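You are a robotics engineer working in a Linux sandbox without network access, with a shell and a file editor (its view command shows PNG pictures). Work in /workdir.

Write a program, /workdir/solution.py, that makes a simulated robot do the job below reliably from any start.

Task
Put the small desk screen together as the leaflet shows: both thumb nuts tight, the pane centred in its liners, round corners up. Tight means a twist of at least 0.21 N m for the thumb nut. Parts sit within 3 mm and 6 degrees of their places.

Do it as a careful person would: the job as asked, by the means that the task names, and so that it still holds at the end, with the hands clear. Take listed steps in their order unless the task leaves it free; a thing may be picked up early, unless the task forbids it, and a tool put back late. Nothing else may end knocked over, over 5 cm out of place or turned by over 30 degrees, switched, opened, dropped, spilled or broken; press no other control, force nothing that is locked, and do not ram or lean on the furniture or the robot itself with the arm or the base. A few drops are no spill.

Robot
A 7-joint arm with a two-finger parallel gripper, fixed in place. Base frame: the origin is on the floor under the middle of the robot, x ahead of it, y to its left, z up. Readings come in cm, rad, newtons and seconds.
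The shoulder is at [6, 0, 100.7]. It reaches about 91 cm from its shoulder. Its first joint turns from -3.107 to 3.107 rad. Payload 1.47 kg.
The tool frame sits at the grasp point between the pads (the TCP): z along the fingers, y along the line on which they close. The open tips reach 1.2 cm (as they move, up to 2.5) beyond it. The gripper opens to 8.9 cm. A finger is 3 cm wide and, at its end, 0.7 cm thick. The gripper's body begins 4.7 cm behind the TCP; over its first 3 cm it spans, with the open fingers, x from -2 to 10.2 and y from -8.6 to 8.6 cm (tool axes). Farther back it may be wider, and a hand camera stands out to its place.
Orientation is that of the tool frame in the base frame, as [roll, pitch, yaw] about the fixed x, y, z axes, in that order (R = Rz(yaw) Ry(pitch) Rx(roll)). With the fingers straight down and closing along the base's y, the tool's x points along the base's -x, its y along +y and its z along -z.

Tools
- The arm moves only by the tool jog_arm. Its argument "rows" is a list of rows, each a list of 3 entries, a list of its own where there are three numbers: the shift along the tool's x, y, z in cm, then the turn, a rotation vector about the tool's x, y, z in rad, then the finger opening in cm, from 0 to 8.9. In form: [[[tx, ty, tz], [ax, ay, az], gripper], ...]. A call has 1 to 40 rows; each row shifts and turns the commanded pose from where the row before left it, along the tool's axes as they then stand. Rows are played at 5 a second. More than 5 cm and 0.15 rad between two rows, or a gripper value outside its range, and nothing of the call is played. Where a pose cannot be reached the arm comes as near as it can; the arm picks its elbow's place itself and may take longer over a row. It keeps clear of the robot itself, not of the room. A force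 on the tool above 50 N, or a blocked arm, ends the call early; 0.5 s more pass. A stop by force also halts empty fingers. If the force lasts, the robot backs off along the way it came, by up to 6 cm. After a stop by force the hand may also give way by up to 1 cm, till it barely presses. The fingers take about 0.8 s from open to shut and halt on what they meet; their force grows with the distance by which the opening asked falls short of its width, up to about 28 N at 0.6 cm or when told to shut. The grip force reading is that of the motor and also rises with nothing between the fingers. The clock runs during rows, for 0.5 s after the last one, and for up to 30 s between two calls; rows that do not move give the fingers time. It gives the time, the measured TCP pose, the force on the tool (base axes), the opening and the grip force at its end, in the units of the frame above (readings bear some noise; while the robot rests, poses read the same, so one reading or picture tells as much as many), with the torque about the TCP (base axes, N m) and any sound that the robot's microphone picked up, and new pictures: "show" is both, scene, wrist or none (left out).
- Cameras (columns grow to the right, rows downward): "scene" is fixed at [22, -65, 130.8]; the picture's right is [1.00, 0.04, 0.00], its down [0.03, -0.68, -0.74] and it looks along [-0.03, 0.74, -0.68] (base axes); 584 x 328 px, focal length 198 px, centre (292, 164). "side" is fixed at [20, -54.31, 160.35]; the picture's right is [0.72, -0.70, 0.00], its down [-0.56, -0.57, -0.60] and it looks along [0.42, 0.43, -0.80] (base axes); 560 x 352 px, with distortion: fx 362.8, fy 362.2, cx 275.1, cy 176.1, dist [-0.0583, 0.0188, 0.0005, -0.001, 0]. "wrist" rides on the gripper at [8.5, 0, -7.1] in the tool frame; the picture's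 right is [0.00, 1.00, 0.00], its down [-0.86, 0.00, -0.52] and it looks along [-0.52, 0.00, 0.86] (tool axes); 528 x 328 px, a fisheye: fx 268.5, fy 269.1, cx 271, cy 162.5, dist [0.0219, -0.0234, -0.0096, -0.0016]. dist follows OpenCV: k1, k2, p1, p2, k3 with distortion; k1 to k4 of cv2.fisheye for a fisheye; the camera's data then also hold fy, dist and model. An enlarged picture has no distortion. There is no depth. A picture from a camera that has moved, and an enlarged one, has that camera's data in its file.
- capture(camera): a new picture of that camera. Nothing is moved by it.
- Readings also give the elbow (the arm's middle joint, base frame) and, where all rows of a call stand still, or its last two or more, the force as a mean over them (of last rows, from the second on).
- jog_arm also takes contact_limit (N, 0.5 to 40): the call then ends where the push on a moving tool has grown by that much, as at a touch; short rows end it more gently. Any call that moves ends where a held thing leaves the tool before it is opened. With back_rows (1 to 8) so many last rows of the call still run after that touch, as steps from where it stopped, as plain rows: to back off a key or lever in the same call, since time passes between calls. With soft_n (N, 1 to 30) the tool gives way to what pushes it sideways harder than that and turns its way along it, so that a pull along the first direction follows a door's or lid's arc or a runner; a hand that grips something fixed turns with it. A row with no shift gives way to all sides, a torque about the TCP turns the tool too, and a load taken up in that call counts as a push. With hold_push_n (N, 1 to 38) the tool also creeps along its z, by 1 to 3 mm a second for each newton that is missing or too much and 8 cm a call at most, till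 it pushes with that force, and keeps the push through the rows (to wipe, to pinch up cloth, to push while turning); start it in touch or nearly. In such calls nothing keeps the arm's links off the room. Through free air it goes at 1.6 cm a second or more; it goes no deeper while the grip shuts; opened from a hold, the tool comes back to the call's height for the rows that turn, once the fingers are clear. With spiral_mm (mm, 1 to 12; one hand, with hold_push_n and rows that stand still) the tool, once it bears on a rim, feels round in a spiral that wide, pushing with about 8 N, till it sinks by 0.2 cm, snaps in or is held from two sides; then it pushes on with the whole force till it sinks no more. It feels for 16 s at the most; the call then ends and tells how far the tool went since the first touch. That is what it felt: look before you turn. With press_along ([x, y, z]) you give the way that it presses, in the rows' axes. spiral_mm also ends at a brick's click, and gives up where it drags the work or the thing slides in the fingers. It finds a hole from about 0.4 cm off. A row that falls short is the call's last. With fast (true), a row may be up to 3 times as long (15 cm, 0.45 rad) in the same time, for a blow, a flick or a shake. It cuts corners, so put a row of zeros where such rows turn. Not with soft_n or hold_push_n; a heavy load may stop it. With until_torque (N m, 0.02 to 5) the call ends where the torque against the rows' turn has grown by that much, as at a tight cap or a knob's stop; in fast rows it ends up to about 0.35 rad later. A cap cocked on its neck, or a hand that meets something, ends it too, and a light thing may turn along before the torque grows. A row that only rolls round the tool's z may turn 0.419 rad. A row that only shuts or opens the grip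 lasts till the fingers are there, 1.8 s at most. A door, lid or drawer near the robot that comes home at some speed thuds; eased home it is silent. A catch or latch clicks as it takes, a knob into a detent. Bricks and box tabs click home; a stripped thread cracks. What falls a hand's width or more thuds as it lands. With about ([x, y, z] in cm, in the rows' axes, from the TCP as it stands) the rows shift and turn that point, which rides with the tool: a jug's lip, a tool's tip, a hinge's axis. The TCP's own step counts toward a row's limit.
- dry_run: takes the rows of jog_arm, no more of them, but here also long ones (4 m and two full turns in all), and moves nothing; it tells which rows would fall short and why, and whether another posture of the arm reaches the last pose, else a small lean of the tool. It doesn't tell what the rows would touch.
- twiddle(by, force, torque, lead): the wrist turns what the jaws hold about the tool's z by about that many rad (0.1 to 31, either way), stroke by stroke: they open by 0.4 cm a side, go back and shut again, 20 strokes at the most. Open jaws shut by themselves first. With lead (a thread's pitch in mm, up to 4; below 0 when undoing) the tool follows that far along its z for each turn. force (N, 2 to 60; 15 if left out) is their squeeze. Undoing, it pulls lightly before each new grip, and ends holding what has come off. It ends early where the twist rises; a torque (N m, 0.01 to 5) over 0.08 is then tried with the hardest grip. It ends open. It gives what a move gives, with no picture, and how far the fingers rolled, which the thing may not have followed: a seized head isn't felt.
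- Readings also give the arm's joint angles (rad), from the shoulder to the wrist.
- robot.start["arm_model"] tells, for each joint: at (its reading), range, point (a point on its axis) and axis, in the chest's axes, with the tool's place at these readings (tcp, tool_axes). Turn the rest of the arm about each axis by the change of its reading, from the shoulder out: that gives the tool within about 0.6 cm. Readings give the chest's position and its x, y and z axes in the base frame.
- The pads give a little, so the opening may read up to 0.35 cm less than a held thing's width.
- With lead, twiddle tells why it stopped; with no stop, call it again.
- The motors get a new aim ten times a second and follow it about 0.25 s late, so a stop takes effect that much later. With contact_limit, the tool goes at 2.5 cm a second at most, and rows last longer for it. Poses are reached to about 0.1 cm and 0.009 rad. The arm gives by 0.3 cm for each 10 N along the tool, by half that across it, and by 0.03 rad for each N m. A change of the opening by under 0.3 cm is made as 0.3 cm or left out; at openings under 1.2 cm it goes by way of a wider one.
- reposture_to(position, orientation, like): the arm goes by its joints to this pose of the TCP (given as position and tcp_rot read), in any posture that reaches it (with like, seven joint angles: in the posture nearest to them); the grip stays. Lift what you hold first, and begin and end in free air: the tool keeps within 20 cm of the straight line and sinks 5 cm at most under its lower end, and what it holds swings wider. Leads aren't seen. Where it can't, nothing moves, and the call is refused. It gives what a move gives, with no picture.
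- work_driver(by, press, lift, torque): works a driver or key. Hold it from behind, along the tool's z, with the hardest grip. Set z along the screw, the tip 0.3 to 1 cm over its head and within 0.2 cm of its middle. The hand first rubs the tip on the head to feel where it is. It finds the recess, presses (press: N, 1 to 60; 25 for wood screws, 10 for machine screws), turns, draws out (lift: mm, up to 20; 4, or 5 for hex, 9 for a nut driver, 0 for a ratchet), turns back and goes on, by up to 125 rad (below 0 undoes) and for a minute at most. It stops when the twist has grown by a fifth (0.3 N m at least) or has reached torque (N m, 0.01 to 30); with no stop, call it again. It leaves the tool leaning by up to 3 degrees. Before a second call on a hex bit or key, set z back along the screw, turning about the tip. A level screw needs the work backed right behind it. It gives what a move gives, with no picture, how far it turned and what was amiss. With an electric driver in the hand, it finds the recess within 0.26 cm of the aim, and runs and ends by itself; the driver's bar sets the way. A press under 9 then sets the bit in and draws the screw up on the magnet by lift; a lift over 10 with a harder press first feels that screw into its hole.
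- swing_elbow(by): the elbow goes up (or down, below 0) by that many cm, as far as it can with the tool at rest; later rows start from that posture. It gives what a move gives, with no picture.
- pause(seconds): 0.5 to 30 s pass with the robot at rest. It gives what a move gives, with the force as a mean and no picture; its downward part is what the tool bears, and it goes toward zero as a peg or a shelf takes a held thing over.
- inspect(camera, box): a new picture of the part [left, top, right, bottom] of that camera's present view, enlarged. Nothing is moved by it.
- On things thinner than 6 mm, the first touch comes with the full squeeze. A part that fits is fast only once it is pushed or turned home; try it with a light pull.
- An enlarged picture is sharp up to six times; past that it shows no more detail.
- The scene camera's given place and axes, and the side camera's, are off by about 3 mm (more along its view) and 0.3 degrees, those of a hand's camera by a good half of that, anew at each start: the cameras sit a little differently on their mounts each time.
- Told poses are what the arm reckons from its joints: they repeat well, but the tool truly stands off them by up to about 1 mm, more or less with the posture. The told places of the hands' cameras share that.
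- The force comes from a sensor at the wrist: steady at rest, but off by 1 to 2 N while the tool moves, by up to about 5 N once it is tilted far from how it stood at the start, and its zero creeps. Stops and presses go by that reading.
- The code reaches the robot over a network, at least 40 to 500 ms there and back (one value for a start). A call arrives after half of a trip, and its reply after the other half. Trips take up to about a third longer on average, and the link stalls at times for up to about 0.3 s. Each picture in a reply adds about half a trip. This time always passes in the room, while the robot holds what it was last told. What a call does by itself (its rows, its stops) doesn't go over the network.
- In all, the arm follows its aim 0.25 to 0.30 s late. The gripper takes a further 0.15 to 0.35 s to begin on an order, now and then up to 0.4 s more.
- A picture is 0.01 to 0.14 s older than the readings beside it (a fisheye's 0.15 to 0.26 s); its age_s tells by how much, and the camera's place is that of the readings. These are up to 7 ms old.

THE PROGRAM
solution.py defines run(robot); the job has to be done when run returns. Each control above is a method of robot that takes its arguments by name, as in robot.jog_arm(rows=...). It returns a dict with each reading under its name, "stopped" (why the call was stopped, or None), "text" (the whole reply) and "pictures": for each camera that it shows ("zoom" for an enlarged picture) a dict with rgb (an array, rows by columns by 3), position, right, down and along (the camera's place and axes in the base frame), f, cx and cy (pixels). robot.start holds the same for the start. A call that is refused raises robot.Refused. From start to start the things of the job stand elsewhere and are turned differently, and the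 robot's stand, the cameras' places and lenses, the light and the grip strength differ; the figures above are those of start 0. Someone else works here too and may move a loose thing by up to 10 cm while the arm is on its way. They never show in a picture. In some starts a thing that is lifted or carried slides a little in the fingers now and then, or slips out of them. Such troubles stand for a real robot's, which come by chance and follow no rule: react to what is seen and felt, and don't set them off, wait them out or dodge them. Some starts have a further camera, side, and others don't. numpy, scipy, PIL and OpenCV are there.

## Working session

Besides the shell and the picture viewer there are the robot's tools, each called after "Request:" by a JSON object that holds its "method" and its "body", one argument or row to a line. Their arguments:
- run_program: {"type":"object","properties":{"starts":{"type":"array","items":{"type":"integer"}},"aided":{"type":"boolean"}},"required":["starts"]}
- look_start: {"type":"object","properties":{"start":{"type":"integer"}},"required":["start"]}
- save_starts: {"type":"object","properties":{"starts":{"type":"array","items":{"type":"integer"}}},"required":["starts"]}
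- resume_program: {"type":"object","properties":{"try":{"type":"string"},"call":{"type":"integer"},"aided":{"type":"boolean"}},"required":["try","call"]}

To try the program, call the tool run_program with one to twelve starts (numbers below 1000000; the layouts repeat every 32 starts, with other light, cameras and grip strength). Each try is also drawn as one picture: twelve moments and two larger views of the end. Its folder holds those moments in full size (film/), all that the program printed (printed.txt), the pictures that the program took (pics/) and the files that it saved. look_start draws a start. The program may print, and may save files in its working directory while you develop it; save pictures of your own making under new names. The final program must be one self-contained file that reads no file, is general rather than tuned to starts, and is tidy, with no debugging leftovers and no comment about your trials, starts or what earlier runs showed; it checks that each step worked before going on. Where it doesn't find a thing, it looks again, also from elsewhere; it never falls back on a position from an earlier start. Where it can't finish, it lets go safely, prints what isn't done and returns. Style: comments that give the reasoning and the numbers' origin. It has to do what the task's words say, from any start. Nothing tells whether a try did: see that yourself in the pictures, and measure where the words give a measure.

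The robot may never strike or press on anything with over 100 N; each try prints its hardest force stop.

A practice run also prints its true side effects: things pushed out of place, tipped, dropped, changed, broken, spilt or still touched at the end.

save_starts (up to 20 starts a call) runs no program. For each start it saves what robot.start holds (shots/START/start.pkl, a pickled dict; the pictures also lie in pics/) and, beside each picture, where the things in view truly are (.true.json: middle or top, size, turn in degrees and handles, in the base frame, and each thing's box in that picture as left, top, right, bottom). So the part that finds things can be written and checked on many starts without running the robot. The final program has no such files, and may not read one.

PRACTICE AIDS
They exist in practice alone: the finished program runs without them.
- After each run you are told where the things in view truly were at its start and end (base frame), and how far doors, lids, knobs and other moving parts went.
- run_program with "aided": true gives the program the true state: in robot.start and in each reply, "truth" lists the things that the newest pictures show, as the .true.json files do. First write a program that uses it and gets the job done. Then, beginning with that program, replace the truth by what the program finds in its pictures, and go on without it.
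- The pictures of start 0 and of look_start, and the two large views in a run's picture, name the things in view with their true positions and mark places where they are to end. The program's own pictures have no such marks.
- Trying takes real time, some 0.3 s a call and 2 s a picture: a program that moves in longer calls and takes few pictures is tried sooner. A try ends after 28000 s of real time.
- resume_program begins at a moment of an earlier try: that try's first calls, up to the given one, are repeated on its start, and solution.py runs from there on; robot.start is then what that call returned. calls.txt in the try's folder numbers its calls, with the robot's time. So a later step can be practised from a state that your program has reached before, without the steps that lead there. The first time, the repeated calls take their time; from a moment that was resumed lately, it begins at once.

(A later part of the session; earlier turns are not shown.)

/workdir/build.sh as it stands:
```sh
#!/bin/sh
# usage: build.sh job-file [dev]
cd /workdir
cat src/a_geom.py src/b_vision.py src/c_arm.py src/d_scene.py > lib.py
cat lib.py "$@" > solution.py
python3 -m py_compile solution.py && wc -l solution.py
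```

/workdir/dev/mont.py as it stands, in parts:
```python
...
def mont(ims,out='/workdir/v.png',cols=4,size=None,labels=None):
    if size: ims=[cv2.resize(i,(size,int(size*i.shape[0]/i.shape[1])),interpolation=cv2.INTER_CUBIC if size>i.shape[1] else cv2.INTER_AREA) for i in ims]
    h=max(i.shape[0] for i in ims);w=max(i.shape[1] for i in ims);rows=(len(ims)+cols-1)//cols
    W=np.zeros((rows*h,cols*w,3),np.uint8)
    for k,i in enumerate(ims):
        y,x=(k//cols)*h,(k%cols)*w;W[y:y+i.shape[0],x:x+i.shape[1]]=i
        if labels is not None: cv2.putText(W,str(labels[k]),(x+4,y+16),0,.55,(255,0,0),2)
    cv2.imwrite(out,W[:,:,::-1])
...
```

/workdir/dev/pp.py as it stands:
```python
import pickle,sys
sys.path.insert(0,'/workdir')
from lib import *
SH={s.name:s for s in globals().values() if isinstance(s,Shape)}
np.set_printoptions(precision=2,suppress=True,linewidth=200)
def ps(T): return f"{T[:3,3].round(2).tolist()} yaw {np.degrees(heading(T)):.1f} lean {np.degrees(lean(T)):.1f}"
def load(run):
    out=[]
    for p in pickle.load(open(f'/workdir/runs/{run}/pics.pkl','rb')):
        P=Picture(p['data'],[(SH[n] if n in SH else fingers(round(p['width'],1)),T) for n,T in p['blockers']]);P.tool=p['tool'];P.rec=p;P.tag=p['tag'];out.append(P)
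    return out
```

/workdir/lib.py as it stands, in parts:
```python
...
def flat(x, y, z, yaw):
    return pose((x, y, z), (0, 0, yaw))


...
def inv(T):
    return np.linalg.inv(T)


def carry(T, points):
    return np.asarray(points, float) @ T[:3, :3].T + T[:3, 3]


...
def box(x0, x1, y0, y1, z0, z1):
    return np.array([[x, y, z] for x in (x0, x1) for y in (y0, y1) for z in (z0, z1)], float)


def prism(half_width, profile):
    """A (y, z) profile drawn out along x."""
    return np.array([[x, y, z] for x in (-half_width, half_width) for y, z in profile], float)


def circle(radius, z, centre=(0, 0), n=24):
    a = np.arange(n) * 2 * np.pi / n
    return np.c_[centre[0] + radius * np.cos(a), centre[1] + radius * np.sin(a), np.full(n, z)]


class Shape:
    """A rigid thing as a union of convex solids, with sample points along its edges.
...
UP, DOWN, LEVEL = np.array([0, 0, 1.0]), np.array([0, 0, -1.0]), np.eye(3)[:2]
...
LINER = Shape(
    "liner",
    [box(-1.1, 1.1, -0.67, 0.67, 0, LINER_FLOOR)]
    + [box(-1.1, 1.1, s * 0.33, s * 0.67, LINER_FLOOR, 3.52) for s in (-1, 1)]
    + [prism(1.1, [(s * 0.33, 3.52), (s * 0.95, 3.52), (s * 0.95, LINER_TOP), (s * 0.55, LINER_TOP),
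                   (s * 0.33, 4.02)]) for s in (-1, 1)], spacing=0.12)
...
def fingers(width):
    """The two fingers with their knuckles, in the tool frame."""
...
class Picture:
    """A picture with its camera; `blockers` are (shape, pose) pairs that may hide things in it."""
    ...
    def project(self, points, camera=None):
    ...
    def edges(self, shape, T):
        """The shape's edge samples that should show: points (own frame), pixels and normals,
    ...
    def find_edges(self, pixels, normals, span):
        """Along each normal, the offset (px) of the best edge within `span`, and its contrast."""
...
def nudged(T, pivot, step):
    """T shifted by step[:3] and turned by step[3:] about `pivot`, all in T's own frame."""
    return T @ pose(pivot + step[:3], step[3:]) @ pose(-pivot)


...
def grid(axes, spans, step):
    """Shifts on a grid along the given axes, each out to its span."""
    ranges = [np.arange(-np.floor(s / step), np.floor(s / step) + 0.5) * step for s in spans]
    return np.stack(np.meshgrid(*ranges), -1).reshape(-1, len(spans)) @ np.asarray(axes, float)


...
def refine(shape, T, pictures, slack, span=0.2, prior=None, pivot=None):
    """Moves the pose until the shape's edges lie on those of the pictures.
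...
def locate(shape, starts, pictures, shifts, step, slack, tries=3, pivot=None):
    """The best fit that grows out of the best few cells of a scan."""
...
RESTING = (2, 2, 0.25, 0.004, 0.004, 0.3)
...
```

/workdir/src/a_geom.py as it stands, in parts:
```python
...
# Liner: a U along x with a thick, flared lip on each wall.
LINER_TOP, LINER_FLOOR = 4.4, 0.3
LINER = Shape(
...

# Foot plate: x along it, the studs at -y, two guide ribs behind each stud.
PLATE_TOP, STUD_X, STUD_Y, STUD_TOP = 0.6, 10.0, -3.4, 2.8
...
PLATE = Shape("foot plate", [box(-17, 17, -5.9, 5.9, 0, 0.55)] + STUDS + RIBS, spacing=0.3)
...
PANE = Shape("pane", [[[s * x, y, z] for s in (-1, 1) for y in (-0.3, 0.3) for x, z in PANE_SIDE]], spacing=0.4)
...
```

View /workdir/v.png

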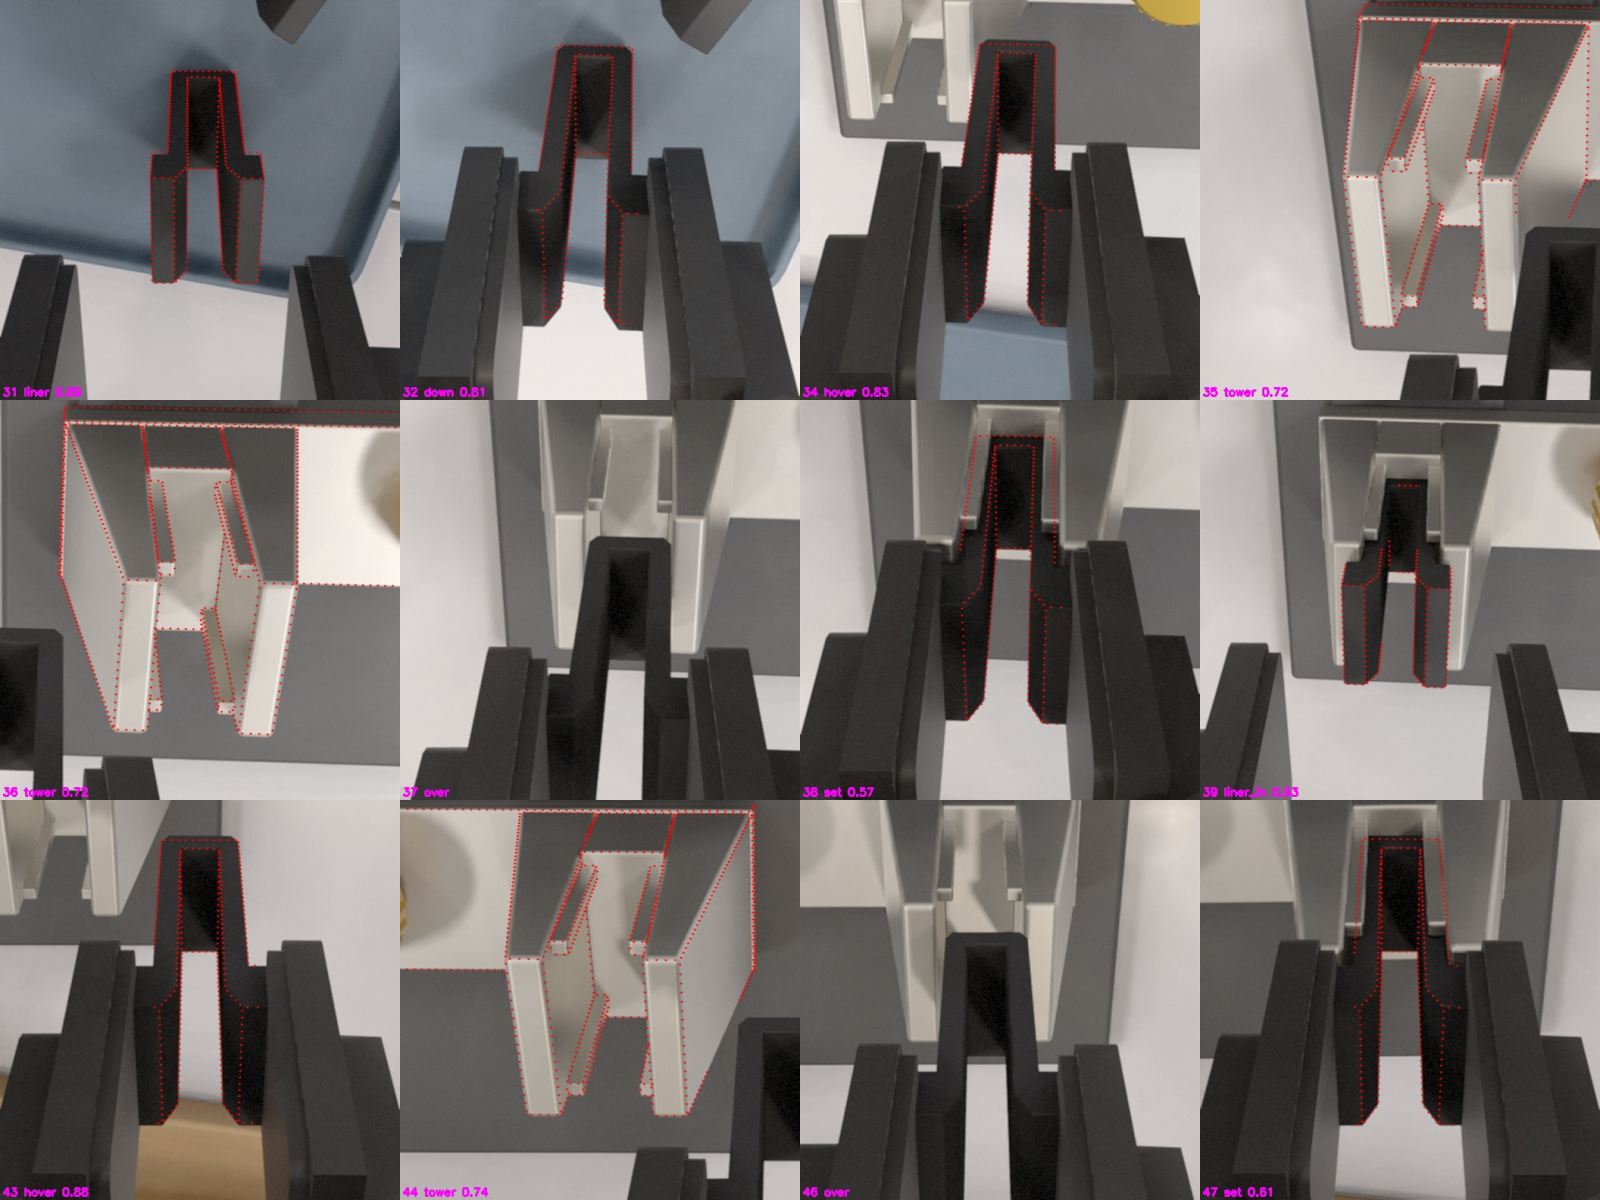

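```bash
cd /workdir; cat > dev/parfit.py <<'E'
from pp import *
from scipy.optimize import least_squares
def parfit(make,p0,groups,slack,rounds=5,span=3,fixed=()):
    """groups: list of [pose,[pictures]]; gauss-newton on edge points; edges are moved by re-deriving from the solids' corners"""
    names=list(p0);p=np.array([p0[k] for k in names],float)
    free=[i for i,k in enumerate(names) if k not in fixed]
    for r in range(rounds):
        S=make(dict(zip(names,p)))
        alts=[]
        for i in free:
            q=p.copy();q[i]+=1e-3;A=make(dict(zip(names,q)))
            from scipy.spatial import cKDTree
            key=lambda Z:np.c_[Z.points,.05*abs(Z.tangents)]
            d,j=cKDTree(key(A)).query(key(S));D=(A.points[j]-S.points)/1e-3;D[d>5e-3]=0;alts.append(D)
        tree=cKDTree(S.points)
        J=[];G=[];W=[];n=len(free)+6*len(groups)
        for gi,g in enumerate(groups):
            g[0]=refine(S,g[0],g[1],slack,.08).pose;T=g[0]
            for P in g[1]:
                pts,pix,nor,_=P.edges(S,T)
                if len(pts)<5: continue
                idx=tree.query(pts)[1];gap,con=P.find_edges(pix,nor,span)
                j=np.zeros((len(pts),n))
                for k,D in enumerate(alts): j[:,k]=((P.project(carry(T,pts+1e-3*D[idx]))-pix)*nor).sum(1)/1e-3
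                for k,e in enumerate(np.eye(6)): j[:,len(free)+6*gi+k]=((P.project(carry(nudged(T,S.middle,1e-4*e),pts))-pix)*nor).sum(1)/1e-4
                J.append(j);G.append(gap);W.append(con**2/(con**2+(2+2*P.grain)**2))
        J=np.vstack(J);G=np.concatenate(G);W=np.concatenate(W);x=np.zeros(n)
        pri=np.r_[np.full(len(free),1/.1),np.tile(3/np.array(slack),len(groups))]**2
        for _ in range(6):
            w=W/(1+((G-J@x)/1.)**2);H=J.T@(J*w[:,None])+np.diag(pri);x=np.linalg.solve(H,J.T@(w*G))
        p[free]+=x[:len(free)]
    sd=np.sqrt(np.diag(np.linalg.inv(H)))
    print({names[i]:f'{p[i]:.3f}±{3*sd[k]:.3f}' for k,i in enumerate(free)},'med gap',np.median(abs(G-J@x)).round(2))
    return make(dict(zip(names,p)))
def old(I):
    P=pickle.load(open('/workdir/runs/005_start0/P.pkl','rb'));out=[]
    for i in I:
        T=np.eye(4);T[:3,3],T[:3,:3]=P[i]['tcp'];out.append(Picture(P[i],[(fingers(round(P[i]['width'],1)),T)]))
    return out
def sheet(S,groups,size=400,cols=4):
    from mont import mont
    ims=[]
    for T,ps_ in groups:
        for P in ps_:
            im=P.tone.clip(0,255).astype(np.uint8).copy()
            for u in P.edges(S,T)[1]: cv2.circle(im,(int(u[0]*16),int(u[1]*16)),10,(255,0,0),-1,cv2.LINE_AA,4)
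            ims.append(im)
    mont(ims,cols=cols,size=size)
E
cat > dev/t_liner.py <<'E'
from parfit import *
def make(p):
    L,b,g,lip,top,z0,m,zm,fl,c=[p[k] for k in 'L b g lip top z0 m zm fl c'.split()]
    return Shape('liner',[prism(L,[(-b+c,0),(b-c,0),(b,c),(b,fl),(-b,fl),(-b,c)])]+[box(-L,L,s*g,s*b,fl,z0) for s in(-1,1)]
      +[prism(L,[(s*g,z0),(s*lip,z0),(s*lip,top),(s*m,top),(s*g,zm)]) for s in(-1,1)],spacing=.12)
p0=dict(L=1.1,b=.66,g=.33,lip=.94,top=4.45,z0=3.55,m=.55,zm=4.05,fl=.35,c=.1)
P=load('013_start2')
O=old(range(2,36,4));groups=[]
for o in O:
    f=locate(LINER,[flat(61.8,22.3,75.4,np.radians(-78)),flat(61.8,17.3,75.4,np.radians(-110))],[o],grid(LEVEL,(.6,.6),.15),.15,RESTING);groups.append([f.pose,[o]]);print(ps(f.pose),f.share)
groups+=[[P[i].rec['fits'][0][1],[P[i]]] for i in(31,32,34,40,41,43)]
S=parfit(make,p0,groups,(1,1,1,.03,.03,.1),fixed=('L',),rounds=8)
for g in groups: print(ps(g[0]))
sheet(S,groups[1:9:2]+groups[9:13])
E
cd dev; python3 t_liner.py
```

```text
[61.73, 17.15, 75.38] yaw -109.5 lean 0.2 0.8837920489296636
[61.71, 17.06, 75.41] yaw -109.7 lean 0.3 0.9792284866468842
[61.74, 17.07, 75.39] yaw -109.4 lean 0.3 0.9361702127659575
[61.68, 17.18, 75.45] yaw -109.4 lean 0.1 0.9473684210526315
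[61.74, 17.15, 75.42] yaw -109.3 lean 0.1 0.8823529411764706
[61.91, 17.11, 75.56] yaw -108.5 lean 0.4 0.921875
[61.76, 17.13, 75.4] yaw -109.4 lean 0.1 0.9327217125382263
[61.75, 17.13, 75.4] yaw -109.4 lean 0.1 0.8592814371257484
[61.79, 17.06, 75.43] yaw -109.3 lean 0.1 0.9178470254957507
{'b': '0.676±0.003', 'g': '0.333±0.002', 'lip': '0.951±0.003', 'top': '4.528±0.025', 'z0': '3.692±0.025', 'm': '0.552±0.002', 'zm': '4.149±0.028', 'fl': '0.364±0.020', 'c': '0.167±0.020'} med gap 0.29
[61.8, 17.16, 75.23] yaw -109.3 lean 0.3
[61.72, 17.07, 75.26] yaw -109.6 lean 0.3
[61.73, 17.08, 75.26] yaw -109.4 lean 0.3
[61.68, 17.18, 75.31] yaw -109.4 lean 0.1
[61.74, 17.15, 75.29] yaw -109.3 lean 0.1
[61.93, 17.1, 75.41] yaw -108.5 lean 0.8
[61.76, 17.13, 75.26] yaw -109.5 lean 0.2
[61.71, 17.39, 75.22] yaw -109.7 lean 0.2
[61.78, 17.07, 75.27] yaw -109.4 lean 0.1
[56.01, 33.44, 75.29] yaw 103.3 lean 0.3
[55.96, 33.61, 74.96] yaw 103.2 lean 3.9
[57.29, -1.25, 82.78] yaw -81.0 lean 1.8
[56.04, 28.49, 75.28] yaw 71.2 lean 0.3
[56.15, 28.63, 75.01] yaw 71.2 lean 0.5
[65.65, -20.3, 82.88] yaw -80.5 lean 0.1
```

View /workdir/v.png

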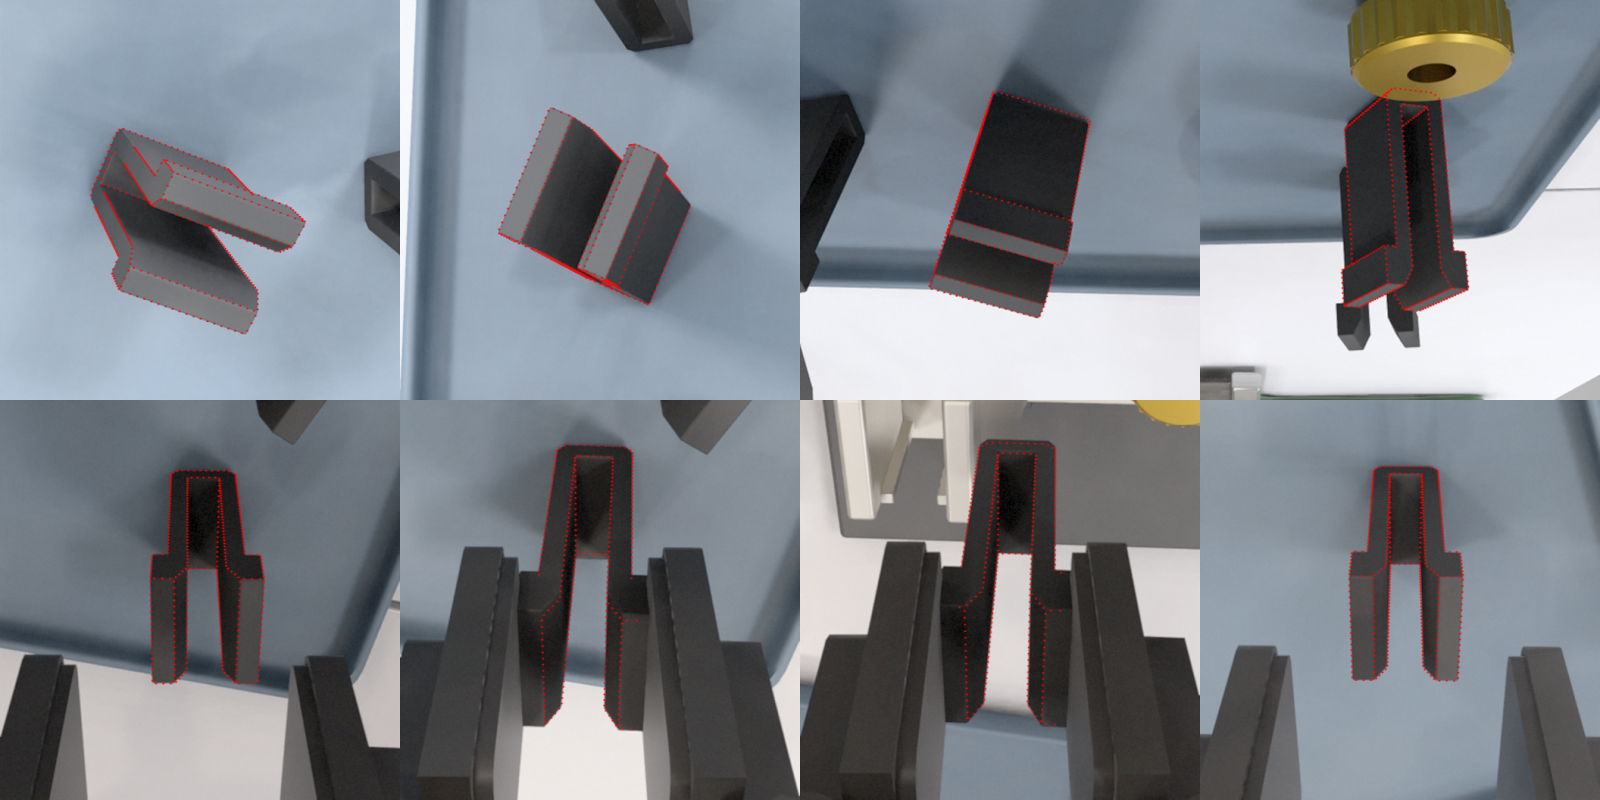

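```bash
cd /workdir; python3 - <<'E'
s=open('src/a_geom.py').read()
a=s.index('LINER_TOP, LINER_FLOOR');b=s.index('# Foot plate')
s=s[:a]+'''LINER_TOP, LINER_FLOOR = 4.52, 0.36
LINER = Shape(
    "liner",
    [prism(1.1, [(s * y, z) for s in (-1, 1) for y, z in ((0.51, 0), (0.675, 0.165), (0.675, LINER_FLOOR))])]
    + [box(-1.1, 1.1, s * 0.333, s * 0.675, LINER_FLOOR, 3.69) for s in (-1, 1)]
    + [prism(1.1, [(s * 0.333, 3.69), (s * 0.95, 3.69), (s * 0.95, LINER_TOP), (s * 0.55, LINER_TOP),
                   (s * 0.333, 4.15)]) for s in (-1, 1)], spacing=0.12)

'''+s[b:]
open('src/a_geom.py','w').write(s)
E
./build.sh dev/exp3.py dev/debug.py
cat > dev/t_plate.py <<'E'
from parfit import *
def make(p):
    g=lambda k:p[k]
    studs=[np.vstack([circle(g('r'),.6,c),circle(g('r'),g('st')-.17,c),circle(g('rt'),g('st'),c)]) for c in((-g('sx'),g('sy')),(g('sx'),g('sy')))]
    ribs=[box(x+s*g('r0'),x+s*g('r1'),g('y0'),g('y1'),.6,g('rz')) for x in(-g('sx'),g('sx')) for s in(-1,1)]
    return Shape('p',[box(-g('L'),g('L'),-g('W'),g('W'),g('z0'),.6)]+studs+ribs,spacing=.15)
p0=dict(r=.4,st=2.8,rt=.3,sx=10,sy=-3.4,r0=1.85,r1=2.19,y0=.28,y1=4.5,rz=.9,L=17,W=5.9,z0=0)
O=old(range(36,44));groups=[]
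for k in range(4):
    f=locate(PLATE,[flat(67.2,-21.6,75.1,np.radians(-65))],O[2*k:2*k+2],grid(LEVEL,(.6,.6),.15),.15,RESTING);groups.append([f.pose,O[2*k:2*k+2]])
P=load('011_start2');groups+=[[P[i].rec['fits'][0][1],P[i:i+2]] for i in(9,16)]
P=load('010_start2');groups+=[[P[i].rec['fits'][0][1],P[i:i+2]] for i in(9,)]
S=parfit(make,p0,groups,(1,1,1,.01,.01,.1),fixed=('sx',),rounds=6)
for g in groups: print(ps(g[0]))
def make(p):
    R=p['R'];side=[(p['L'],0)]+[(p['L']-R*(1-np.cos(a)),p['H']-R*(1-np.sin(a))) for a in np.linspace(0,np.pi/2,9)]
    return Shape('pane',[[[s*x,y,z] for s in(-1,1) for y in(-.3,.3) for x,z in side]],spacing=.3)
G=[]
for s in (0,3,8,20,4,16):
    Sv={p['tag']:p for p in pickle.load(open(f'/workdir/runs/008_start{s}/S.pkl','rb'))}
    t=[t for p in Sv.values() for t in p['truth'] if t['name']=='frosted pane'][0]
    pics=[Picture(Sv[k]['data'],[(fingers(8.9),Sv[k]['tool'])]) for k in('big-32','wide-32')]
    G.append([refine(PANE,flat(*t['centre'][:2],76.2,np.radians(t['yaw'])),pics,RESTING,.6).pose,pics])
P=load('013_start2');G.append([P[-1].rec['fits'][0][1],P[-1:]])
S2=parfit(make,dict(R=3.,L=15.,H=17.),G,(1,1,1,.02,.01,.1),rounds=6,fixed=('L',),span=4)
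sheet(S2,[[g[0],g[1][:1]] for g in G[1:4]+G[-1:]])
E
cd dev; python3 t_plate.py
```

```text
906 solution.py
{'r': '0.398±0.003', 'st': '2.799±0.017', 'rt': '0.305±0.005', 'sy': '-3.382±0.012', 'r0': '1.839±0.006', 'r1': '2.171±0.008', 'y0': '0.245±0.014', 'y1': '4.473±0.034', 'rz': '0.863±0.014', 'L': '16.959±0.019', 'W': '5.865±0.012', 'z0': '-0.011±0.009'} med gap 0.39
[67.11, -21.78, 75.27] yaw -64.9 lean 0.6
[67.18, -21.63, 75.06] yaw -64.6 lean 0.5
[67.1, -21.68, 75.07] yaw -64.7 lean 0.3
[66.98, -21.78, 74.93] yaw -65.0 lean 0.2
[58.55, -11.16, 75.01] yaw -80.7 lean 0.5
[58.58, -11.16, 75.15] yaw -80.6 lean 0.6
[58.56, -11.19, 75.03] yaw -80.6 lean 0.4
{'R': '3.049±0.100', 'H': '16.986±0.132'} med gap 0.27
```

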